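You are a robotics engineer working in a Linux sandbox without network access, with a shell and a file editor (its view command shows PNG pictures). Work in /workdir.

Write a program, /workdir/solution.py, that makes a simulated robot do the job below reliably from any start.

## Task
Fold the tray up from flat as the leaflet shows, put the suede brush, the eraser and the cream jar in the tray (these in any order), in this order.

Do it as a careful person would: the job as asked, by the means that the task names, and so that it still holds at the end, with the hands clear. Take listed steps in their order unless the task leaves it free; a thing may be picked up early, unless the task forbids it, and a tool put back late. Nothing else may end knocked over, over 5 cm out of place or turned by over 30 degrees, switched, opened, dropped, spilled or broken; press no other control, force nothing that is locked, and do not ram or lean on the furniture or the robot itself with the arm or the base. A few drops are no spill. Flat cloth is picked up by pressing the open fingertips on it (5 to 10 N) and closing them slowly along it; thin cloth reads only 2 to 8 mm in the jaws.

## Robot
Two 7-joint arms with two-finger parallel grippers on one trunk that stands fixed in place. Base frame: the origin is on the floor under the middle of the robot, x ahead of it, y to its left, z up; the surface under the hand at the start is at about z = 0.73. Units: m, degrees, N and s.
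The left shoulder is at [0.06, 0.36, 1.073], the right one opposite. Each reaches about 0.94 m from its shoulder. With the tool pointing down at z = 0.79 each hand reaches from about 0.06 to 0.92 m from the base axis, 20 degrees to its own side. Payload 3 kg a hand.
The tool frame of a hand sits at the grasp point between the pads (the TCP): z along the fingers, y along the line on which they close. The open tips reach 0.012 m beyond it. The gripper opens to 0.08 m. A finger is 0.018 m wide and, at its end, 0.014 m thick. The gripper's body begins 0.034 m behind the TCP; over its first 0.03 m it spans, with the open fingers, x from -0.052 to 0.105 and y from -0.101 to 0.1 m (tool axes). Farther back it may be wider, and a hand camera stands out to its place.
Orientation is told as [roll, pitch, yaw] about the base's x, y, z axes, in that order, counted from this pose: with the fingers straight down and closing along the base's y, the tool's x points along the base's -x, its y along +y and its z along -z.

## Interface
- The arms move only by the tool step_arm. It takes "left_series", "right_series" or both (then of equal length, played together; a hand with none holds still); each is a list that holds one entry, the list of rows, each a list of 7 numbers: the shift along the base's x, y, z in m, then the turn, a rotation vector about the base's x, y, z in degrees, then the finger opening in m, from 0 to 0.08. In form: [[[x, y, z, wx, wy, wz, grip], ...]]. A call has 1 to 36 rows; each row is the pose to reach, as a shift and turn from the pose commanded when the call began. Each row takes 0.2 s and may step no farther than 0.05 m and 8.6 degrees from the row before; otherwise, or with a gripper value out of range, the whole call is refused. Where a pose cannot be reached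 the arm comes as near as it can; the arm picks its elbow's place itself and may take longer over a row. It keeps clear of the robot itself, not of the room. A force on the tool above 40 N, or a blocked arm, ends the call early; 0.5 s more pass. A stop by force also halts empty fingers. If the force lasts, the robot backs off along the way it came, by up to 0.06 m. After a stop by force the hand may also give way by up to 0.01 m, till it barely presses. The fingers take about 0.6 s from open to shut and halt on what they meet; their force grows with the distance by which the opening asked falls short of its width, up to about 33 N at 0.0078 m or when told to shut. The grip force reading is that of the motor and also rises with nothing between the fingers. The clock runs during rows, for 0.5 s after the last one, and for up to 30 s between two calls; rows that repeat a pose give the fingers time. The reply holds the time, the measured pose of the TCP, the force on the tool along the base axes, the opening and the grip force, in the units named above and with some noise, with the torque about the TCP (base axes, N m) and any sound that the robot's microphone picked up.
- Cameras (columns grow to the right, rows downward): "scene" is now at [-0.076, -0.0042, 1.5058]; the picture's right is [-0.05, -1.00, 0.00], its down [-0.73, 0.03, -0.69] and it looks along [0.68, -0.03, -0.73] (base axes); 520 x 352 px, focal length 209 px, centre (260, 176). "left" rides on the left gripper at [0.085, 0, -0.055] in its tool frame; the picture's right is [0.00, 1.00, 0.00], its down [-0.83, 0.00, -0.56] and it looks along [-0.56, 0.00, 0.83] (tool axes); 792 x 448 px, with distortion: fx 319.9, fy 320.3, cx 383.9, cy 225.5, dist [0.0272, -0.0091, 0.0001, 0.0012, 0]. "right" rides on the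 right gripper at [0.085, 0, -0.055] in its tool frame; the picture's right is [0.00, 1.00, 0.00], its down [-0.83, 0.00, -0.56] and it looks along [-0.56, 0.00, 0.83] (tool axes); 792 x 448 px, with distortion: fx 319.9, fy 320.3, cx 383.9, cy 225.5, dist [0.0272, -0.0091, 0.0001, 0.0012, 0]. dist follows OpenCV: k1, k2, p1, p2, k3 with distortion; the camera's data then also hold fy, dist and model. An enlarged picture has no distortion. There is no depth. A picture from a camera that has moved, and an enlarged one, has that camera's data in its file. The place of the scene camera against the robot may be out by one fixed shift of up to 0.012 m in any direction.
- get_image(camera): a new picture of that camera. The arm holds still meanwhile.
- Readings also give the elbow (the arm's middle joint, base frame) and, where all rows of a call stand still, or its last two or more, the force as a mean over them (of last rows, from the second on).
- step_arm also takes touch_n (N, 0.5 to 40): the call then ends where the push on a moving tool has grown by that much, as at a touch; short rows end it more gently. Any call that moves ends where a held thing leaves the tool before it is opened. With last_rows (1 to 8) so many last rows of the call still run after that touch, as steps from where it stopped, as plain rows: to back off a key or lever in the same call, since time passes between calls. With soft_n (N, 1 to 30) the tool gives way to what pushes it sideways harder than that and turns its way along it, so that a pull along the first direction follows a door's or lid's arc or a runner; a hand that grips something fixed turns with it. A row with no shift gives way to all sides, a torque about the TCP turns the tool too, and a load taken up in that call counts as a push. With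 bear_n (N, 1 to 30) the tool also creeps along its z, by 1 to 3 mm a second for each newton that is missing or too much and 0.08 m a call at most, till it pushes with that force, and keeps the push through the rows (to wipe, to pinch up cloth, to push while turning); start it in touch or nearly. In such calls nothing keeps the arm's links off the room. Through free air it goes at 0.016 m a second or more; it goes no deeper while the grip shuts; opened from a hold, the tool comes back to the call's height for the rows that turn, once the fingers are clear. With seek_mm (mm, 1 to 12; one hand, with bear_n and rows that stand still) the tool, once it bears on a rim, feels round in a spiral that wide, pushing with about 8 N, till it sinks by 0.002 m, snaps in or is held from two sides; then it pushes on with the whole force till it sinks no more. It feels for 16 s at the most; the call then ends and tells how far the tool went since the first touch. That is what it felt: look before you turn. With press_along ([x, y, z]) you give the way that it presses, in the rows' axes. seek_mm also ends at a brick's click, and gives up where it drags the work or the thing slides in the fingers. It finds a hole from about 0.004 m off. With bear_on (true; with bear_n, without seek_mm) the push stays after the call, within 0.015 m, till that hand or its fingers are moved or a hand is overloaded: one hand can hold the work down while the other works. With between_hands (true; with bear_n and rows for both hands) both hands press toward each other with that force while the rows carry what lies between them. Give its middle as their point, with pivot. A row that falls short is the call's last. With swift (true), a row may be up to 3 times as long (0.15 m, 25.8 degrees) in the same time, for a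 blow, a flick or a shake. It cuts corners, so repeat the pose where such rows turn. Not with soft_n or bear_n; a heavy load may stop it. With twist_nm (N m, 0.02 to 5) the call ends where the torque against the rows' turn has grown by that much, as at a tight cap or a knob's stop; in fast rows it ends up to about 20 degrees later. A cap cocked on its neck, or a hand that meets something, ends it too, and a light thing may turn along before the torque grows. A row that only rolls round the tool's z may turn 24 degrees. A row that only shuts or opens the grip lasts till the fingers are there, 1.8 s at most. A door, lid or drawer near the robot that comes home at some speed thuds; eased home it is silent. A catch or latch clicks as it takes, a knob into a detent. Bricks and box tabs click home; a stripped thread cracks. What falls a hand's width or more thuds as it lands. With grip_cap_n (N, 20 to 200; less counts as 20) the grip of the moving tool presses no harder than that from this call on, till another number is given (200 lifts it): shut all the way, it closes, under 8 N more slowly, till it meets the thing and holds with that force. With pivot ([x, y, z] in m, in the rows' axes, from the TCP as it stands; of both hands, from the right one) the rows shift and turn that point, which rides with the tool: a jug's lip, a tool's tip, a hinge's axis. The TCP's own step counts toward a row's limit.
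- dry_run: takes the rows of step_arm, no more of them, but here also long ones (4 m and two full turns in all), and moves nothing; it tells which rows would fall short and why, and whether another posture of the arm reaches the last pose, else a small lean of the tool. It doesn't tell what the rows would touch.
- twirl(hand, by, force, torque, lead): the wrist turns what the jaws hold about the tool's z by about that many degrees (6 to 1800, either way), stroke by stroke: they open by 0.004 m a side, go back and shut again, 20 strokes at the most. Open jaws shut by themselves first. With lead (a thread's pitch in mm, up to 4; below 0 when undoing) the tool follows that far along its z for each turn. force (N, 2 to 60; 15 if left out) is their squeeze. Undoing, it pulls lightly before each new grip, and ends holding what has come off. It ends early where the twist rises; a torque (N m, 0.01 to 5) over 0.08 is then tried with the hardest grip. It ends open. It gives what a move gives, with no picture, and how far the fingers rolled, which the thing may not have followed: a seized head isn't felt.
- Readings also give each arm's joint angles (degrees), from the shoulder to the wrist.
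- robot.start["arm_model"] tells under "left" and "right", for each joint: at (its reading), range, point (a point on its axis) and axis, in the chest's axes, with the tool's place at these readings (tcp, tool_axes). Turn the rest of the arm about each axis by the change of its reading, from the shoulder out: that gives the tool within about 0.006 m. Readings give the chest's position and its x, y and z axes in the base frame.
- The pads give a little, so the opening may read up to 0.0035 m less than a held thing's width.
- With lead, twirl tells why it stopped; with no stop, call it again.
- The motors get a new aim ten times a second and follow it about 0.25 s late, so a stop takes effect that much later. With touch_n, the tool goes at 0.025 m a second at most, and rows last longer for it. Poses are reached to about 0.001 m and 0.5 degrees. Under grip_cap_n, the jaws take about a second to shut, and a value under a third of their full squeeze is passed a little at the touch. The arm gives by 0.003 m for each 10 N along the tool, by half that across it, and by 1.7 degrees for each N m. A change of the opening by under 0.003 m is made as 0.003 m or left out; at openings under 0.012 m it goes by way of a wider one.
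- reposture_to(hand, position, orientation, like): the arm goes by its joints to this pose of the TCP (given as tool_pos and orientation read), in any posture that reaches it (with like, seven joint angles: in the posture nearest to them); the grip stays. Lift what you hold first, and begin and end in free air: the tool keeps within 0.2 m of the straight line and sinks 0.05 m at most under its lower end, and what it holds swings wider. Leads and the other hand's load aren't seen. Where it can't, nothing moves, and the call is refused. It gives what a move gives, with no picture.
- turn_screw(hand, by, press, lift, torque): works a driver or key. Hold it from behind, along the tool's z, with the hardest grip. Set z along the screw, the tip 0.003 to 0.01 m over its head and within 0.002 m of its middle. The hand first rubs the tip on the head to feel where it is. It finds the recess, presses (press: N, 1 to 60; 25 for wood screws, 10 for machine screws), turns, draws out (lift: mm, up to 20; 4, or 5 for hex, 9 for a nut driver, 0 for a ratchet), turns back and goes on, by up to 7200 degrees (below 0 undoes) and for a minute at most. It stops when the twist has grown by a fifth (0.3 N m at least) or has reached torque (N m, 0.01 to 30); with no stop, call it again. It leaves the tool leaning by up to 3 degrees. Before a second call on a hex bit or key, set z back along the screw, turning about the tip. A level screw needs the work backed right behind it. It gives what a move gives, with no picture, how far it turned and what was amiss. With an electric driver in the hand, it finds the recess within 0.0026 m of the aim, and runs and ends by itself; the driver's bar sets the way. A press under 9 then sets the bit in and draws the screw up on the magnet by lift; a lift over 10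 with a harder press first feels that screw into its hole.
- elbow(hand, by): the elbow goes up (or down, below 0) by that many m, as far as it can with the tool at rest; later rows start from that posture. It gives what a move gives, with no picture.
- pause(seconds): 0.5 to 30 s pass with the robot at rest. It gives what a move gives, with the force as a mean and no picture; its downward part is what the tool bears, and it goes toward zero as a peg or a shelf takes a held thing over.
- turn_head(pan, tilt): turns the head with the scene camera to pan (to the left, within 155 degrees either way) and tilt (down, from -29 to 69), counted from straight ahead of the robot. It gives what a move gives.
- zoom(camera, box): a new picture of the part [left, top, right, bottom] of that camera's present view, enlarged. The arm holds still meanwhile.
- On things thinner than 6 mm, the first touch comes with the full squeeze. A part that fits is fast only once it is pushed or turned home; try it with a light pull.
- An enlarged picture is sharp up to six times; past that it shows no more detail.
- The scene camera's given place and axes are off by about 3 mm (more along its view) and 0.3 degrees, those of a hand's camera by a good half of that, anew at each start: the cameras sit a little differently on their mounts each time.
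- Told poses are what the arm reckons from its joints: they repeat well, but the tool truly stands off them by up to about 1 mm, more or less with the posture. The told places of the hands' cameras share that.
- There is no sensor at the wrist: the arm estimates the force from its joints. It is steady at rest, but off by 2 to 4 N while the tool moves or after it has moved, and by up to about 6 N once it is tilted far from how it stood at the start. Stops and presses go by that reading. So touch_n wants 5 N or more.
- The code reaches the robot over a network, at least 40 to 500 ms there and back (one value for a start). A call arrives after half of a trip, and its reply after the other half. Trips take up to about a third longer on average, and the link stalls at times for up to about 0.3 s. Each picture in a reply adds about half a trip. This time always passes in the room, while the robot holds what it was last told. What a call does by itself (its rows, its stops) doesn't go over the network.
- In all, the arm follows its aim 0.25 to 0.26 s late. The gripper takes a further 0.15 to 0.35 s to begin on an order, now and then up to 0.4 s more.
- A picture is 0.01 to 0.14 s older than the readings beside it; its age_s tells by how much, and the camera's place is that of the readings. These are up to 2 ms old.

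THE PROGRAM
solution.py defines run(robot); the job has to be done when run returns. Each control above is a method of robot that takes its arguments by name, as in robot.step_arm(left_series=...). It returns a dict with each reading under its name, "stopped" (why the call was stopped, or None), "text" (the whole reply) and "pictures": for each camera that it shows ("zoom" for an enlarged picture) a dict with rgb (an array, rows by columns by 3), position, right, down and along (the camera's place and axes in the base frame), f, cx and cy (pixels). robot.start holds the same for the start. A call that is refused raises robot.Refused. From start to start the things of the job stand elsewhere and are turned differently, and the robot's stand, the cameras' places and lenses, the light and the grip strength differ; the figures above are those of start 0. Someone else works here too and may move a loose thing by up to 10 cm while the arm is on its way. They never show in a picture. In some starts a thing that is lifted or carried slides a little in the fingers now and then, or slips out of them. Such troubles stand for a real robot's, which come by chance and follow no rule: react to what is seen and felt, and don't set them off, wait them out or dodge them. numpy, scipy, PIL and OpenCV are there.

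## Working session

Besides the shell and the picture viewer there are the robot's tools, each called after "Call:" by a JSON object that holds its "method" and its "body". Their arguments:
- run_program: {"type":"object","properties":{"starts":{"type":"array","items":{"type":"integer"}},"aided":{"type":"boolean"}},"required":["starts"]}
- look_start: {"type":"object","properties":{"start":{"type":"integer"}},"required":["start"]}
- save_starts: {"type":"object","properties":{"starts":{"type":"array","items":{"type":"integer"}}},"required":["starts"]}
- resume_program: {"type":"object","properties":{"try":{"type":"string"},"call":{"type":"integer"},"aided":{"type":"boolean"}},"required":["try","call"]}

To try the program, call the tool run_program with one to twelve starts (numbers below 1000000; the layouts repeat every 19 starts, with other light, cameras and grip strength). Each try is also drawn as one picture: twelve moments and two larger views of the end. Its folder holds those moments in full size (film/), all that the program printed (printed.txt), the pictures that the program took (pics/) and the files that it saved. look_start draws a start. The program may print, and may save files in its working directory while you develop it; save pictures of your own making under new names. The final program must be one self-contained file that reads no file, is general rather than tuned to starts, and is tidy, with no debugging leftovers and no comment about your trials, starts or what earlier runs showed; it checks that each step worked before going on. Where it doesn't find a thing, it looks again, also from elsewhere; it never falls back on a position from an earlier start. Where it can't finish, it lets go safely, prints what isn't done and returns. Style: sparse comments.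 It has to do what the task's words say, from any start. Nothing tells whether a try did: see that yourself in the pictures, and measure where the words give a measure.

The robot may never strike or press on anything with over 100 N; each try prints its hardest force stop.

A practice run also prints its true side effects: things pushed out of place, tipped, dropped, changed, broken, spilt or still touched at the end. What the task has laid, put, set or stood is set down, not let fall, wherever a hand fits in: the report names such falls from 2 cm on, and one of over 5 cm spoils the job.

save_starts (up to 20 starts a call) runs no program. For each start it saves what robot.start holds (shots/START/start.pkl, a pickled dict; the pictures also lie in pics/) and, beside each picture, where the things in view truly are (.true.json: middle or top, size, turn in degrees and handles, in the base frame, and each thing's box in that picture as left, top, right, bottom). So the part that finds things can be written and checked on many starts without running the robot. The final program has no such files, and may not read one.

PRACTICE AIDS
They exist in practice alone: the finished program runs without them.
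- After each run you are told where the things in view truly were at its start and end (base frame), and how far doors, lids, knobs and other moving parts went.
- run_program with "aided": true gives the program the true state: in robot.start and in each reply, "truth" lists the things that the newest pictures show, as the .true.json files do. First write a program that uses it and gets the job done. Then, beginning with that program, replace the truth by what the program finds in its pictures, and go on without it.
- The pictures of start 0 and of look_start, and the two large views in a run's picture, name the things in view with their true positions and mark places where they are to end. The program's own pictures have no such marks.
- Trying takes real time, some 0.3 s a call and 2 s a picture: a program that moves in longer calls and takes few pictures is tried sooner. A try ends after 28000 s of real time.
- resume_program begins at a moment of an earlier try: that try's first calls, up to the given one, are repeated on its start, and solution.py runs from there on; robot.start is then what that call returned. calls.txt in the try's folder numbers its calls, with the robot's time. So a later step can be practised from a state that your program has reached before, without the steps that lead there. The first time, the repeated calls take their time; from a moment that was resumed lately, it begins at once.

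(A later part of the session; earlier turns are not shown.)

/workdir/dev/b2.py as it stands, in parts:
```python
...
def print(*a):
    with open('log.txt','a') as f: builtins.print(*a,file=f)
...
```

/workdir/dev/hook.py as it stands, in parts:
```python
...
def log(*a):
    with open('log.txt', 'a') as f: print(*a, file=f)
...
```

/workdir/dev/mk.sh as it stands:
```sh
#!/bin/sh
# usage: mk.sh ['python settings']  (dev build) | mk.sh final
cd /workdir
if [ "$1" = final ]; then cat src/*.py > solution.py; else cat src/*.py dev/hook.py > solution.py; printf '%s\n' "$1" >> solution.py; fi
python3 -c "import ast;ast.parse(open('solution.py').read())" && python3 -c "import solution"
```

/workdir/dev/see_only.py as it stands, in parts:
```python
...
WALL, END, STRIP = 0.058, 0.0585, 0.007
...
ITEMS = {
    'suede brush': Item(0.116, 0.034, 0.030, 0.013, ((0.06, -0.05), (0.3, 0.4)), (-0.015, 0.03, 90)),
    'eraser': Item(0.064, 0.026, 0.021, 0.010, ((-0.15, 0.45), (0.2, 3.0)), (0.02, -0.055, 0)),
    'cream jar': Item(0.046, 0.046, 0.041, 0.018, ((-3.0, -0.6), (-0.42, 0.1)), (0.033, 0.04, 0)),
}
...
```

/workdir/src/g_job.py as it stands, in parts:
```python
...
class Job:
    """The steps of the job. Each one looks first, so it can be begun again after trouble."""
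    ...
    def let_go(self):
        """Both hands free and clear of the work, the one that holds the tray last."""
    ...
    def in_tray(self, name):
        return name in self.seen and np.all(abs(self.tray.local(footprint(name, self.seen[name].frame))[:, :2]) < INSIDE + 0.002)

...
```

View /workdir/dev/t.png

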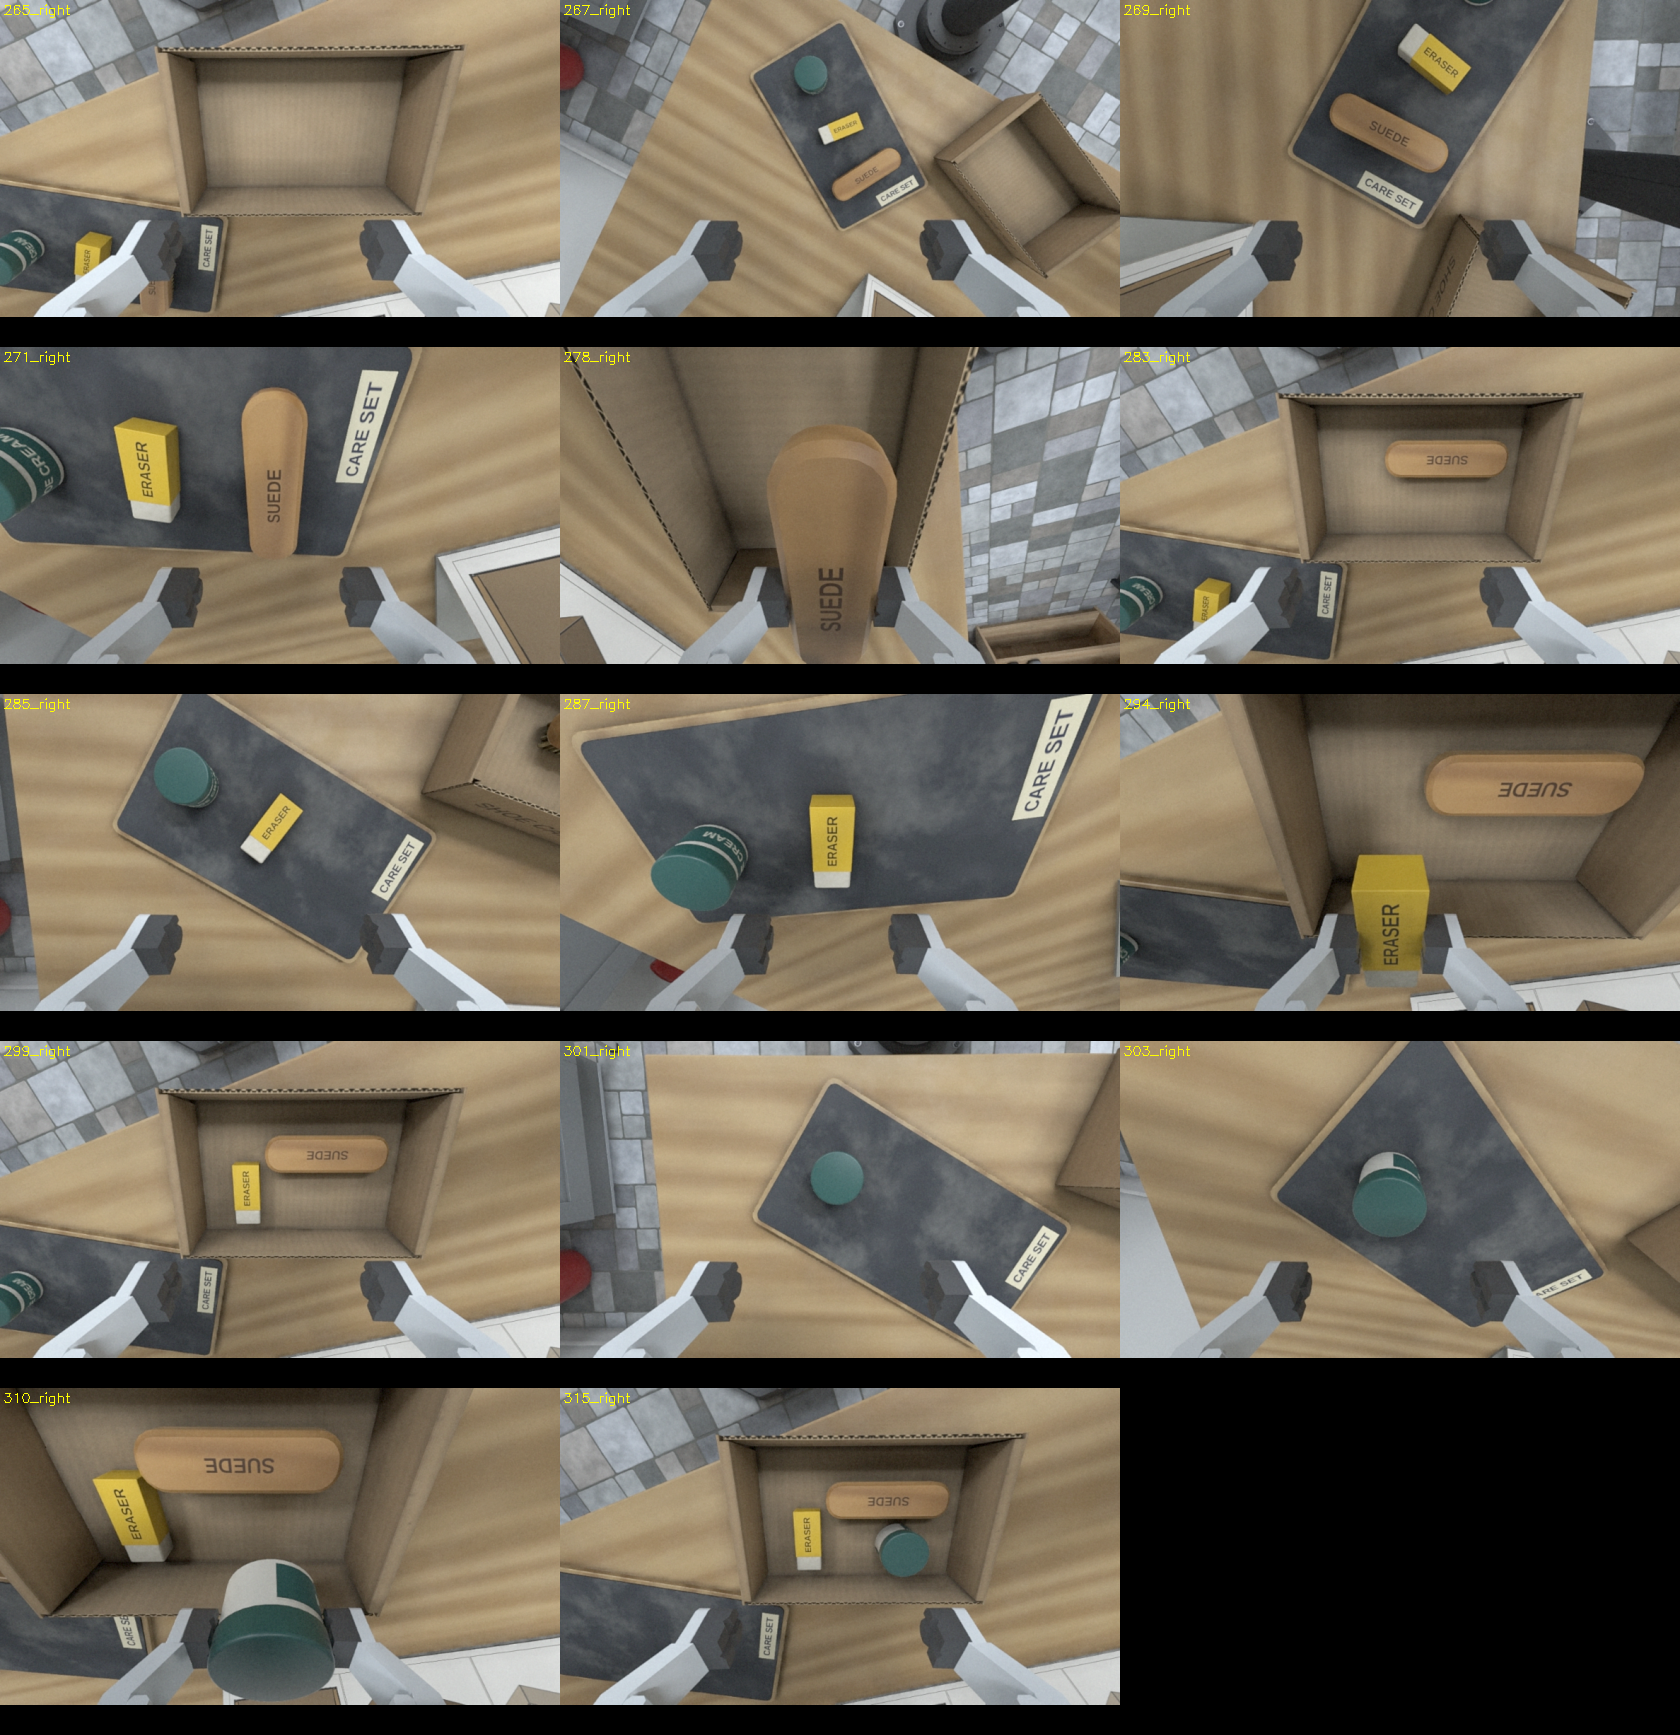

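```bash
cd /workdir && cat > src/h_run.py <<'E'
def attempt(job, step, *args, tries=4):
    """Does a step, with fresh starts after trouble; returns the last trouble if it does not work."""
    for _ in range(tries):
        try:
            step(*args)
            return None
        except (Trouble, job.arms.robot.Refused) as trouble:
            reason = str(trouble)
        for _ in range(3):
            try:
                job.let_go()
                break
            except (Trouble, job.arms.robot.Refused):
                continue
    return reason


def run(robot):
    job = Job(robot)
    plan = [('finding the tray', job.survey), ('laying it ready', job.prepare),
            ('the far long wall', job.long_wall, 1), ('the near long wall', job.long_wall, -1),
            ('the right ears', job.ears, -1), ('the left ears', job.ears, 1),
            ('the left end wall', job.end_wall, 1), ('the right end wall', job.end_wall, -1)]
    for n, (_, step, *args) in enumerate(plan):
        reason = attempt(job, step, *args)
        if reason:
            print('Not done: %s, and filling the tray (%s).' % (', '.join(name for name, *_ in plan[n:]), reason))
            return
    reasons = {}
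    for name in list(ITEMS) * 3:
        reasons[name] = attempt(job, job.put, name, tries=2)
    for name in ITEMS:
        if not job.in_tray(name):
            print('Not done: the %s is not in the tray (%s).' % (name, reasons[name]))
E
cat > dev/sum.sh <<'E'
# usage: sum.sh N  (summary of last N runs)
for d in $(ls -d runs/*/ | tail -${1:-1}); do echo "== $d"; grep -E "TROUBLE|STOP|reach|END|Error|error|spot|calib|heard" $d/log.txt | grep -v "as was asked" | cut -c1-${2:-170}; cat $d/printed.txt | head -5; done
E
sh dev/mk.sh "STRICT=False; VERBOSE=('end_wall','long_wall','ears','put','prepare')"
```

```text
(no output)
```

Call:
{"method": "run_program", "body": {"starts": [3,17,5], "aided": true}}

```text
start 3: the program ran to its end; ended at 192 s after 104 calls; force stops 0; side effects: none; picture: runs/041_start3/film.png
truly, at the start (base frame, m): tray middle [0.501, 0.121, 0.731], turned -79.0 degrees; suede brush middle [0.686, -0.174, 0.755], turned 105.0 degrees; tray inside top [0.505, 0.122, 0.733], turned -79.0 degrees; eraser middle [0.608, -0.189, 0.75], turned 94.0 degrees; cream jar middle [0.522, -0.206, 0.76], turned 101.0 degrees; tray left back ear middle [0.571, 0.279, 0.731], turned to 0.0 degrees (shut 90.0, open 0.0); tray left outer wall middle [0.473, 0.261, 0.731], turned to 0.0 degrees (shut 90.0, open 0.0); tray left wall top middle [0.467, 0.292, 0.731], turned to 0.0 degrees (shut 90.0, open 0.0); tray back wall middle [0.6, 0.14, 0.731], turned to 0.0 degrees (shut 90.0, open 0.0); tray left inner wall middle [0.461, 0.324, 0.731], turned to 0.0 degrees (shut 90.0, open 0.0); tray leaflet middle [0.78, 0.187, 0.863], turned -88.0 degrees; tray left front ear middle [0.376, 0.241, 0.731], turned to 0.0 degrees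 (shut 90.0, open 0.0); tray front wall middle [0.402, 0.101, 0.731], turned to 0.0 degrees (shut 90.0, open 0.0); small black work board middle [0.613, -0.188, 0.735], turned 101.0 degrees; tray right back ear middle [0.626, 0.001, 0.731], turned to 0.0 degrees (shut 90.0, open 0.0); tray right outer wall middle [0.529, -0.019, 0.731], turned to 0.0 degrees (shut 90.0, open 0.0)
truly, at the end (base frame, m): tray middle [0.399, 0.143, 0.731], turned -86.0 degrees; suede brush middle [0.686, -0.174, 0.755], turned 105.0 degrees; tray inside top [0.403, 0.143, 0.733], turned -86.0 degrees; eraser middle [0.608, -0.189, 0.75], turned 94.0 degrees; cream jar middle [0.522, -0.206, 0.76], turned 101.0 degrees; tray left front ear middle [0.3, 0.272, 0.76], turned to -36.4 degrees (shut 90.0, open 0.0); tray front wall middle [0.33, 0.138, 0.761], turned to 93.3 degrees (shut 90.0, open 0.0); tray right back ear middle [0.498, 0.014, 0.76], turned to -35.0 degrees (shut 90.0, open 0.0); tray left outer wall middle [0.388, 0.285, 0.732], turned to 0.0 degrees (shut 90.0, open 0.0); tray back wall middle [0.469, 0.148, 0.761], turned to 92.8 degrees (shut 90.0, open 0.0); tray right outer wall middle [0.41, 0.001, 0.732], turned to 0.0 degrees (shut 90.0, open 0.0); tray left wall top middle [0.386, 0.317, 0.732], turned to 0.1 degrees (shut 90.0, open 0.0); tray right front ear middle [0.321, 0.001, 0.76], turned to -36.4 degrees (shut 90.0, open 0.0); tray right wall top middle [0.412, -0.032, 0.732], turned to 0.0 degrees (shut 90.0, open 0.0); tray left back ear middle [0.477, 0.285, 0.76], turned to -35.0 degrees (shut 90.0, open 0.0); tray left inner wall middle [0.384, 0.349, 0.732], turned to -0.0 degrees (shut 90.0, open 0.0)
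truly, parts that move: tray left back ear turns from 90 (shut) to 0 (open) degrees: 0 at the start, -65.7 to 0 on the way, -35 at the end; tray left outer wall turns from 90 (shut) to 0 (open) degrees: 0 at the start, 0 to 0.3 on the way, 0 at the end; tray left wall top turns from 90 (shut) to 0 (open) degrees: 0 at the start, 0 to 0.1 on the way, 0.1 at the end; tray back wall turns from 90 (shut) to 0 (open) degrees: 0 at the start, 0 to 157 on the way, 92.8 at the end; tray left inner wall turns from 90 (shut) to 0 (open) degrees: 0 at the start, 0 to 0 on the way, -0 at the end; tray left front ear turns from 90 (shut) to 0 (open) degrees: 0 at the start, -67.2 to 0 on the way, -36.4 at the end; tray front wall turns from 90 (shut) to 0 (open) degrees: 0 at the start, -1.2 to 157.4 on the way, 93.3 at the end; tray right back ear turns from 90 (shut) to 0 (open) degrees: 0 at the start, -65.7 to 0 on the way, -35 at the end
Not done: the right ears, the left ears, the left end wall, the right end wall, and filling the tray (a pose is out of reach).

start 17: the program ran to its end; ended at 897 s after 455 calls; force stops 0; side effects: none; picture: runs/041_start17/film.png
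truly, at the start (base frame, m): tray middle [0.691, 0.164, 0.731], turned -90.0 degrees; suede brush middle [0.709, -0.263, 0.755], turned -113.0 degrees; tray inside top [0.695, 0.164, 0.733], turned -90.0 degrees; eraser middle [0.781, -0.299, 0.75], turned -124.0 degrees; cream jar middle [0.859, -0.337, 0.76], turned -117.0 degrees; tray front wall middle [0.591, 0.164, 0.731], turned to 0.0 degrees (shut 90.0, open 0.0); tray left front ear middle [0.592, 0.306, 0.731], turned to 0.0 degrees (shut 90.0, open 0.0); tray right front ear middle [0.592, 0.022, 0.731], turned to 0.0 degrees (shut 90.0, open 0.0); tray left outer wall middle [0.692, 0.306, 0.731], turned to 0.0 degrees (shut 90.0, open 0.0); tray left wall top middle [0.692, 0.339, 0.731], turned to 0.0 degrees (shut 90.0, open 0.0); tray right outer wall middle [0.691, 0.021, 0.731], turned to 0.0 degrees (shut 90.0, open 0.0); tray left inner wall middle [0.692, 0.37, 0.731], turned to 0.0 degrees (shut 90.0, open 0.0); tray right wall top middle [0.691, -0.011, 0.731], turned to 0.0 degrees (shut 90.0, open 0.0); tray back wall middle [0.792, 0.164, 0.731], turned to 0.0 degrees (shut 90.0, open 0.0); tray left back ear middle [0.791, 0.306, 0.731], turned to 0.0 degrees (shut 90.0, open 0.0); tray right inner wall middle [0.691, -0.043, 0.731], turned to 0.0 degrees (shut 90.0, open 0.0)
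truly, at the end (base frame, m): tray middle [0.633, 0.001, 0.731], turned -90.0 degrees; suede brush middle [0.618, 0.032, 0.748], turned -90.0 degrees; tray inside top [0.637, 0.001, 0.733], turned -90.0 degrees; eraser middle [0.782, -0.3, 0.75], turned -123.0 degrees; cream jar middle [0.824, -0.125, 0.75], turned -144.0 degrees; tray right back ear middle [0.673, -0.109, 0.76], turned to 89.6 degrees (shut 90.0, open 0.0); tray right wall top middle [0.633, -0.109, 0.79], turned to 88.9 degrees (shut 90.0, open 0.0); tray right outer wall middle [0.633, -0.112, 0.761], turned to 89.5 degrees (shut 90.0, open 0.0); tray right inner wall middle [0.633, -0.105, 0.761], turned to 90.4 degrees (shut 90.0, open 0.0); small black work board middle [0.776, -0.296, 0.735], turned -117.0 degrees; tray back wall middle [0.705, 0.001, 0.761], turned to 89.4 degrees (shut 90.0, open 0.0); tray right front ear middle [0.594, -0.109, 0.759], turned to 89.6 degrees (shut 90.0, open 0.0); tray left wall top middle [0.633, 0.111, 0.79], turned to 90.2 degrees (shut 90.0, open 0.0); tray left front ear middle [0.594, 0.111, 0.759], turned to 89.6 degrees (shut 90.0, open 0.0); tray left outer wall middle [0.633, 0.115, 0.761], turned to 89.5 degrees (shut 90.0, open 0.0); tray left inner wall middle [0.633, 0.108, 0.761], turned to 89.1 degrees (shut 90.0, open 0.0)
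truly, parts that move: tray front wall turns from 90 (shut) to 0 (open) degrees: 0 at the start, -0.8 to 157.5 on the way, 90.3 at the end; tray left front ear turns from 90 (shut) to 0 (open) degrees: 0 at the start, -67.3 to 150.6 on the way, 89.6 at the end; tray right front ear turns from 90 (shut) to 0 (open) degrees: 0 at the start, -67.3 to 150.5 on the way, 89.6 at the end; tray left outer wall turns from 90 (shut) to 0 (open) degrees: 0 at the start, 0 to 90.4 on the way, 89.5 at the end; tray left wall top turns from 90 (shut) to 0 (open) degrees: 0 at the start, 0 to 99.8 on the way, 90.2 at the end; tray right outer wall turns from 90 (shut) to 0 (open) degrees: 0 at the start, -0.2 to 90.4 on the way, 89.5 at the end; tray left inner wall turns from 90 (shut) to 0 (open) degrees: 0 at the start, 0 to 109.1 on the way, 89.1 at the end; tray right wall top turns from 90 (shut) to 0 (open) degrees: 0 at the start, 0 to 98.7 on the way, 88.9 at the end
Not done: the suede brush is not in the tray (the suede brush is not in view).
Not done: the eraser is not in the tray (the way into the tray is not free).
Not done: the cream jar is not in the tray (the tray is not in view).

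start 5: the program ran to its end; ended at 1138 s after 560 calls; force stops 1, the hardest at 53 N; side effects: none; picture: runs/041_start5/film.png
truly, at the start (base frame, m): tray middle [0.503, 0.199, 0.731], turned -93.0 degrees; suede brush middle [0.565, -0.139, 0.755], turned -157.0 degrees; tray inside top [0.507, 0.198, 0.733], turned -93.0 degrees; eraser middle [0.591, -0.215, 0.75], turned -168.0 degrees; cream jar middle [0.619, -0.297, 0.76], turned -161.0 degrees; small black work board middle [0.589, -0.21, 0.735], turned -161.0 degrees; tray left back ear middle [0.61, 0.335, 0.731], turned to 0.0 degrees (shut 90.0, open 0.0); tray back wall middle [0.603, 0.193, 0.731], turned to 0.0 degrees (shut 90.0, open 0.0); tray left outer wall middle [0.511, 0.341, 0.731], turned to 0.0 degrees (shut 90.0, open 0.0); tray left wall top middle [0.513, 0.373, 0.731], turned to 0.0 degrees (shut 90.0, open 0.0); tray left inner wall middle [0.515, 0.405, 0.731], turned to 0.0 degrees (shut 90.0, open 0.0); tray left front ear middle [0.412, 0.346, 0.731], turned to 0.0 degrees (shut 90.0, open 0.0); tray leaflet middle [0.853, 0.121, 0.863], turned -86.0 degrees; tray front wall middle [0.402, 0.204, 0.731], turned to 0.0 degrees (shut 90.0, open 0.0); tray right back ear middle [0.594, 0.051, 0.731], turned to 0.0 degrees (shut 90.0, open 0.0); tray right outer wall middle [0.495, 0.056, 0.731], turned to 0.0 degrees (shut 90.0, open 0.0)
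truly, at the end (base frame, m): tray middle [0.424, 0.086, 0.731], turned -90.0 degrees; suede brush middle [0.409, 0.116, 0.748], turned -89.0 degrees; tray inside top [0.428, 0.086, 0.733], turned -90.0 degrees; eraser middle [0.702, 0.09, 0.74], turned -175.0 degrees; cream jar middle [0.619, -0.297, 0.76], turned -161.0 degrees; small black work board middle [0.589, -0.21, 0.735], turned -161.0 degrees; tray left wall top middle [0.423, 0.197, 0.789], turned to 90.9 degrees (shut 90.0, open 0.0); tray left back ear middle [0.462, 0.197, 0.759], turned to 89.6 degrees (shut 90.0, open 0.0); tray left outer wall middle [0.423, 0.2, 0.761], turned to 89.5 degrees (shut 90.0, open 0.0); tray left inner wall middle [0.423, 0.193, 0.761], turned to 88.4 degrees (shut 90.0, open 0.0); tray left front ear middle [0.384, 0.196, 0.759], turned to 89.6 degrees (shut 90.0, open 0.0); tray right back ear middle [0.463, -0.024, 0.759], turned to 89.6 degrees (shut 90.0, open 0.0); tray right wall top middle [0.424, -0.024, 0.79], turned to 88.6 degrees (shut 90.0, open 0.0); tray right outer wall middle [0.424, -0.027, 0.761], turned to 89.5 degrees (shut 90.0, open 0.0); tray right front ear middle [0.385, -0.024, 0.759], turned to 89.6 degrees (shut 90.0, open 0.0); tray back wall middle [0.495, 0.087, 0.761], turned to 89.9 degrees (shut 90.0, open 0.0)
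truly, parts that move: tray left back ear turns from 90 (shut) to 0 (open) degrees: 0 at the start, -47.8 to 151.8 on the way, 89.6 at the end; tray back wall turns from 90 (shut) to 0 (open) degrees: 0 at the start, 0 to 151.8 on the way, 89.9 at the end; tray left outer wall turns from 90 (shut) to 0 (open) degrees: 0 at the start, -0.7 to 90.4 on the way, 89.5 at the end; tray left wall top turns from 90 (shut) to 0 (open) degrees: 0 at the start, 0 to 99.5 on the way, 90.9 at the end; tray left inner wall turns from 90 (shut) to 0 (open) degrees: 0 at the start, 0 to 110.2 on the way, 88.4 at the end; tray left front ear turns from 90 (shut) to 0 (open) degrees: 0 at the start, -62.9 to 154.3 on the way, 89.6 at the end; tray front wall turns from 90 (shut) to 0 (open) degrees: 0 at the start, -0.9 to 156.1 on the way, 90.4 at the end; tray right back ear turns from 90 (shut) to 0 (open) degrees: 0 at the start, -47.8 to 150.7 on the way, 89.6 at the end
Not done: the suede brush is not in the tray (the suede brush does not stay where it was seen).
Not done: the eraser is not in the tray (a pose is out of reach).
Not done: the cream jar is not in the tray (the way into the tray is not free).
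```

```bash
cd /workdir; sh dev/sum.sh 3
```

```text
== runs/041_start17/
  spot (0.597 0.160 0.2) edge (0.528 0.000 0.2)
  calib right [-1.2  1.7 -0.3]
  calib left [-2.7  0.8 -0.7]
  spot (0.597 0.160 0.2) edge (0.528 0.000 0.2)
  spot (0.632 0.120 -9.8) edge (0.528 0.000 0.2)
  spot (0.632 0.120 -9.8) edge (0.528 0.000 0.2)
  spot (0.632 0.120 -9.8) edge (0.528 0.000 0.2)
  #146 STOP stopped in row 2 (left hand): the held thing left the tool; the commanded pose is now the measured one
  #157 heard: click, click
  spot (0.632 0.120 -9.8) edge (0.528 0.000 0.2)
  #198 heard: click, click
  #206 heard: thud
  spot (0.633 0.000 0.2) edge (0.528 0.000 0.2)
  #220 TROUBLE Trouble('the tray has slipped') | bw=89 fw=90 lbe=90 lfe=90 liw=89 low=90 lwt=90 rbe=90 rfe=90 riw=90 row=90 rwt=89
  #220 TROUBLE Trouble('the tray has slipped') | bw=89 fw=90 lbe=90 lfe=90 liw=89 low=90 lwt=90 rbe=90 rfe=90 riw=90 row=90 rwt=89
  spot (0.633 0.000 0.2) edge (0.528 0.000 0.2)
  #252 TROUBLE Trouble('the suede brush is not in the tray') | bw=89 fw=90 lbe=90 lfe=90 liw=89 low=90 lwt=90 rbe=90 rfe=90 riw=90 row=90 rwt=89
  #267 TROUBLE Trouble('the way into the tray is not free') | bw=89 fw=90 lbe=90 lfe=90 liw=89 low=90 lwt=90 rbe=90 rfe=90 riw=90 row=90 rwt=89
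  #281 TROUBLE Trouble('the tray is not in view') | bw=89 fw=90 lbe=90 lfe=90 liw=89 low=90 lwt=90 rbe=90 rfe=90 riw=90 row=90 rwt=89
  #281 TROUBLE Trouble('the tray is not in view') | bw=89 fw=90 lbe=90 lfe=90 liw=89 low=90 lwt=90 rbe=90 rfe=90 riw=90 row=90 rwt=89
  #291 TROUBLE Trouble('the tray is not in view') | bw=89 fw=90 lbe=90 lfe=90 liw=89 low=90 lwt=90 rbe=90 rfe=90 riw=90 row=90 rwt=89
  #291 TROUBLE Trouble('the tray is not in view') | bw=89 fw=90 lbe=90 lfe=90 liw=89 low=90 lwt=90 rbe=90 rfe=90 riw=90 row=90 rwt=89
  #301 TROUBLE Trouble('the tray is not in view') | bw=89 fw=90 lbe=90 lfe=90 liw=89 low=90 lwt=90 rbe=90 rfe=90 riw=90 row=90 rwt=89
  #301 TROUBLE Trouble('the tray is not in view') | bw=89 fw=90 lbe=90 lfe=90 liw=89 low=90 lwt=90 rbe=90 rfe=90 riw=90 row=90 rwt=89
  #311 TROUBLE Trouble('the tray is not in view') | bw=89 fw=90 lbe=90 lfe=90 liw=89 low=90 lwt=90 rbe=90 rfe=90 riw=90 row=90 rwt=89
  #311 TROUBLE Trouble('the tray is not in view') | bw=89 fw=90 lbe=90 lfe=90 liw=89 low=90 lwt=90 rbe=90 rfe=90 riw=90 row=90 rwt=89
  #321 TROUBLE Trouble('the tray is not in view') | bw=89 fw=90 lbe=90 lfe=90 liw=89 low=90 lwt=90 rbe=90 rfe=90 riw=90 row=90 rwt=89
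  #321 TROUBLE Trouble('the tray is not in view') | bw=89 fw=90 lbe=90 lfe=90 liw=89 low=90 lwt=90 rbe=90 rfe=90 riw=90 row=90 rwt=89
  #331 TROUBLE Trouble('the tray is not in view') | bw=89 fw=90 lbe=90 lfe=90 liw=89 low=90 lwt=90 rbe=90 rfe=90 riw=90 row=90 rwt=89
  #331 TROUBLE Trouble('the tray is not in view') | bw=89 fw=90 lbe=90 lfe=90 liw=89 low=90 lwt=90 rbe=90 rfe=90 riw=90 row=90 rwt=89
  #341 TROUBLE Trouble('the tray is not in view') | bw=89 fw=90 lbe=90 lfe=90 liw=89 low=90 lwt=90 rbe=90 rfe=90 riw=90 row=90 rwt=89
  #341 TROUBLE Trouble('the tray is not in view') | bw=89 fw=90 lbe=90 lfe=90 liw=89 low=90 lwt=90 rbe=90 rfe=90 riw=90 row=90 rwt=89
  #354 TROUBLE Trouble('the way into the tray is not free') | bw=89 fw=90 lbe=90 lfe=90 liw=89 low=90 lwt=90 rbe=90 rfe=90 riw=90 row=90 rwt=89
  #368 TROUBLE Trouble('the tray is not in view') | bw=89 fw=90 lbe=90 lfe=90 liw=89 low=90 lwt=90 rbe=90 rfe=90 riw=90 row=90 rwt=89
  #368 TROUBLE Trouble('the tray is not in view') | bw=89 fw=90 lbe=90 lfe=90 liw=89 low=90 lwt=90 rbe=90 rfe=90 riw=90 row=90 rwt=89
  #378 TROUBLE Trouble('the tray is not in view') | bw=89 fw=90 lbe=90 lfe=90 liw=89 low=90 lwt=90 rbe=90 rfe=90 riw=90 row=90 rwt=89
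  #378 TROUBLE Trouble('the tray is not in view') | bw=89 fw=90 lbe=90 lfe=90 liw=89 low=90 lwt=90 rbe=90 rfe=90 riw=90 row=90 rwt=89
  #387 right hand out of reach, approached as far as the arm can: row 7 (row 7: the arm would meet the other arm; short by 0.019 m and 4.0 degrees)
  #395 right hand out of reach, approached as far as the arm can: row 13 (row 13: the arm would meet the other arm; short by 0.011 m and 4.0 degrees)
  #396 TROUBLE Trouble('the suede brush is not in view') | bw=89 fw=90 lbe=90 lfe=90 liw=89 low=90 lwt=90 rbe=90 rfe=90 riw=90 row=90 rwt=89
  #406 TROUBLE Trouble('the tray is not in view') | bw=89 fw=90 lbe=90 lfe=90 liw=89 low=90 lwt=90 rbe=90 rfe=90 riw=90 row=90 rwt=89
  #406 TROUBLE Trouble('the tray is not in view') | bw=89 fw=90 lbe=90 lfe=90 liw=89 low=90 lwt=90 rbe=90 rfe=90 riw=90 row=90 rwt=89
  #423 TROUBLE Trouble('the way into the tray is not free') | bw=89 fw=90 lbe=90 lfe=90 liw=89 low=90 lwt=90 rbe=90 rfe=90 riw=90 row=90 rwt=89
  #440 right hand out of reach, approached as far as the arm can: row 4 (row 4: the arm is stretched; short by 0.023 m and 1.0 degrees)
  #440 TROUBLE Trouble('a pose is out of reach') | bw=89 fw=90 lbe=90 lfe=90 liw=89 low=90 lwt=90 rbe=90 rfe=90 riw=90 row=90 rwt=89
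  #441 right hand out of reach, approached as far as the arm can: row 15 (row 15: the arm is stretched; short by 0.005 m and 0.0 degrees)
  #442 right hand out of reach, approached as far as the arm can: row 7 (row 7: the arm is stretched; short by 0.005 m and 0.0 degrees)
  #455 TROUBLE Trouble('the tray is not in view') | bw=89 fw=90 lbe=90 lfe=90 liw=89 low=90 lwt=90 rbe=90 rfe=90 riw=90 row=90 rwt=89
  #455 TROUBLE Trouble('the tray is not in view') | bw=89 fw=90 lbe=90 lfe=90 liw=89 low=90 lwt=90 rbe=90 rfe=90 riw=90 row=90 rwt=89
#455 t=897 cpu=67 END bw=89 fw=90 lbe=90 lfe=90 liw=89 low=90 lwt=90 rbe=90 rfe=90 riw=90 row=90 rwt=89
Not done: the suede brush is not in the tray (the suede brush is not in view).
Not done: the eraser is not in the tray (the way into the tray is not free).
Not done: the cream jar is not in the tray (the tray is not in view).
== runs/041_start3/
  spot (0.397 0.140 0.1) edge (0.328 0.000 0.1)
  calib right [-0.3  1.6 -0.1]
  calib left [-2.9 -0.9 -0.8]
  spot (0.397 0.140 0.1) edge (0.328 0.000 0.1)
  #93 left hand out of reach, approached as far as the arm can: row 11 (row 11: the arm would meet the robot's body; short by 0.006 m and 2.0 degrees)
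  #95 left hand out of reach, approached as far as the arm can: row 1 (row 1: the arm would meet the robot's body; short by 0.016 m and 2.0 degrees)
  #95 TROUBLE Trouble('a pose is out of reach') | bw=93 fw=93 lbe=-35 lfe=-36 rbe=-35 rfe=-36
  #96 left hand out of reach, approached as far as the arm can: row 2 (row 2: the arm would meet the robot's body; short by 0.018 m and 5.0 degrees)
  #98 left hand out of reach, approached as far as the arm can: row 1 (row 1: the arm would meet the robot's body; short by 0.016 m and 2.0 degrees)
  #98 TROUBLE Trouble('a pose is out of reach') | bw=93 fw=93 lbe=-35 lfe=-36 rbe=-35 rfe=-36
  #99 left hand out of reach, approached as far as the arm can: row 2 (row 2: the arm would meet the robot's body; short by 0.018 m and 5.0 degrees)
  #101 left hand out of reach, approached as far as the arm can: row 1 (row 1: the arm would meet the robot's body; short by 0.016 m and 2.0 degrees)
  #101 TROUBLE Trouble('a pose is out of reach') | bw=93 fw=93 lbe=-35 lfe=-36 rbe=-35 rfe=-36
  #102 left hand out of reach, approached as far as the arm can: row 2 (row 2: the arm would meet the robot's body; short by 0.018 m and 5.0 degrees)
  #104 left hand out of reach, approached as far as the arm can: row 1 (row 1: the arm would meet the robot's body; short by 0.016 m and 2.0 degrees)
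  #104 TROUBLE Trouble('a pose is out of reach') | bw=93 fw=93 lbe=-35 lfe=-36 rbe=-35 rfe=-36
#104 t=192 cpu=7 END bw=93 fw=93 lbe=-35 lfe=-36 rbe=-35 rfe=-36
Not done: the right ears, the left ears, the left end wall, the right end wall, and filling the tray (a pose is out of reach).
== runs/041_start5/
  spot (0.451 0.200 -0.1) edge (0.380 0.000 -0.1)
  calib right [-0.5  0.6 -0.1]
  calib left [-0.4  1.3 -0.1]
  spot (0.451 0.200 -0.1) edge (0.380 0.000 -0.1)
  #68 STOP stopped in row 7 (left hand): the force on the tool passed its limit at 53 N (the readings are from after the 
  #68 TROUBLE Trouble('stopped in row 7 (left hand): the force on the tool passed its limit at 53 N (the readings are from after the stop); the commanded pose is now the 
  spot (0.451 0.220 -0.1) edge (0.380 0.000 -0.1)
  spot (0.486 0.220 -0.1) edge (0.380 0.000 -0.1)
  #135 right hand out of reach, approached as far as the arm can: row 9 (row 9: the arm would meet the other arm; short by 0.006 m and 5.0 degrees)
  spot (0.486 0.220 -10.1) edge (0.380 0.000 -0.1)
  spot (0.486 0.220 -10.1) edge (0.380 0.000 -0.1)
  #188 heard: click, click
  spot (0.486 0.220 -10.1) edge (0.380 0.000 -0.1)
  #228 heard: click, click
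  #236 heard: thud
  spot (0.486 0.160 -0.1) edge (0.380 0.000 -0.1)
  #246 TROUBLE Trouble('the tray has slipped') | bw=89 fw=90 lbe=90 lfe=90 liw=88 low=90 lwt=91 rbe=90 rfe=90 riw=91 row=90 rwt=89
  #246 TROUBLE Trouble('the tray has slipped') | bw=89 fw=90 lbe=90 lfe=90 liw=88 low=90 lwt=91 rbe=90 rfe=90 riw=91 row=90 rwt=89
  spot (0.486 0.160 -0.1) edge (0.380 0.000 -0.1)
  #280 TROUBLE Trouble('the suede brush is not in the tray') | bw=89 fw=90 lbe=90 lfe=90 liw=88 low=90 lwt=91 rbe=90 rfe=90 riw=91 row=90 rwt=89
  #293 right hand out of reach, approached as far as the arm can: row 5 (row 5: the arm is stretched; short by 0.022 m and 1.0 degrees)
  #293 TROUBLE Trouble('a pose is out of reach') | bw=89 fw=90 lbe=90 lfe=90 liw=88 low=90 lwt=91 rbe=90 rfe=90 riw=91 row=90 rwt=89
  #294 right hand out of reach, approached as far as the arm can: row 11 (row 11: the arm is stretched; short by 0.005 m and 0.0 degrees)
  #295 right hand out of reach, approached as far as the arm can: row 6 (row 6: the arm is stretched; short by 0.005 m and 0.0 degrees)
  spot (0.565 0.080 -0.1) edge (0.380 0.000 -0.1)
  #318 TROUBLE Trouble('the tray has slipped') | bw=90 fw=90 lbe=90 lfe=90 liw=88 low=90 lwt=91 rbe=90 rfe=90 riw=91 row=90 rwt=89
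  #318 TROUBLE Trouble('the tray has slipped') | bw=90 fw=90 lbe=90 lfe=90 liw=88 low=90 lwt=91 rbe=90 rfe=90 riw=91 row=90 rwt=89
  #333 TROUBLE Trouble('the way into the tray is not free') | bw=90 fw=90 lbe=90 lfe=90 liw=88 low=90 lwt=91 rbe=90 rfe=90 riw=91 row=90 rwt=89
  #357 TROUBLE Trouble('the suede brush does not stay where it was seen') | bw=90 fw=90 lbe=90 lfe=90 liw=88 low=90 lwt=91 rbe=90 rfe=90 riw=91 row=90 rwt=89
  #372 TROUBLE Trouble('the suede brush does not stay where it was seen') | bw=90 fw=90 lbe=90 lfe=90 liw=88 low=90 lwt=91 rbe=90 rfe=90 riw=91 row=90 rwt=89
  #407 TROUBLE Trouble('the way into the tray is not free') | bw=90 fw=90 lbe=90 lfe=90 liw=88 low=90 lwt=91 rbe=90 rfe=90 riw=91 row=90 rwt=89
  #430 TROUBLE Trouble('the way into the tray is not free') | bw=90 fw=90 lbe=90 lfe=90 liw=88 low=90 lwt=91 rbe=90 rfe=90 riw=91 row=90 rwt=89
  #450 TROUBLE Trouble('the suede brush does not stay where it was seen') | bw=90 fw=90 lbe=90 lfe=90 liw=88 low=90 lwt=91 rbe=90 rfe=90 riw=91 row=90 rwt=89
  #465 TROUBLE Trouble('the suede brush does not stay where it was seen') | bw=90 fw=90 lbe=90 lfe=90 liw=88 low=90 lwt=91 rbe=90 rfe=90 riw=91 row=90 rwt=89
  #491 TROUBLE Trouble('the eraser is not in the tray') | bw=90 fw=90 lbe=90 lfe=90 liw=88 low=90 lwt=91 rbe=90 rfe=90 riw=91 row=90 rwt=89
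  #502 right hand out of reach, approached as far as the arm can: row 5 (row 5: the arm is stretched; short by 0.008 m and 0.0 degrees)
  #504 right hand out of reach, approached as far as the arm can: row 1 (row 1: the arm is stretched; short by 0.022 m and 1.0 degrees)
  #504 TROUBLE Trouble('a pose is out of reach') | bw=90 fw=90 lbe=90 lfe=90 liw=88 low=90 lwt=91 rbe=90 rfe=90 riw=91 row=90 rwt=89
  #505 right hand out of reach, approached as far as the arm can: row 11 (row 11: the arm is stretched; short by 0.005 m and 0.0 degrees)
  #506 right hand out of reach, approached as far as the arm can: row 6 (row 6: the arm is stretched; short by 0.005 m and 0.0 degrees)
  #533 TROUBLE Trouble('the way into the tray is not free') | bw=90 fw=90 lbe=90 lfe=90 liw=88 low=90 lwt=91 rbe=90 rfe=90 riw=91 row=90 rwt=89
  #556 TROUBLE Trouble('the way into the tray is not free') | bw=90 fw=90 lbe=90 lfe=90 liw=88 low=90 lwt=91 rbe=90 rfe=90 riw=91 row=90 rwt=89
#560 t=1138 cpu=65 END bw=90 fw=90 lbe=90 lfe=90 liw=88 low=90 lwt=91 rbe=90 rfe=90 riw=91 row=90 rwt=89
Not done: the suede brush is not in the tray (the suede brush does not stay where it was seen).
Not done: the eraser is not in the tray (a pose is out of reach).
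Not done: the cream jar is not in the tray (the way into the tray is not free).
```

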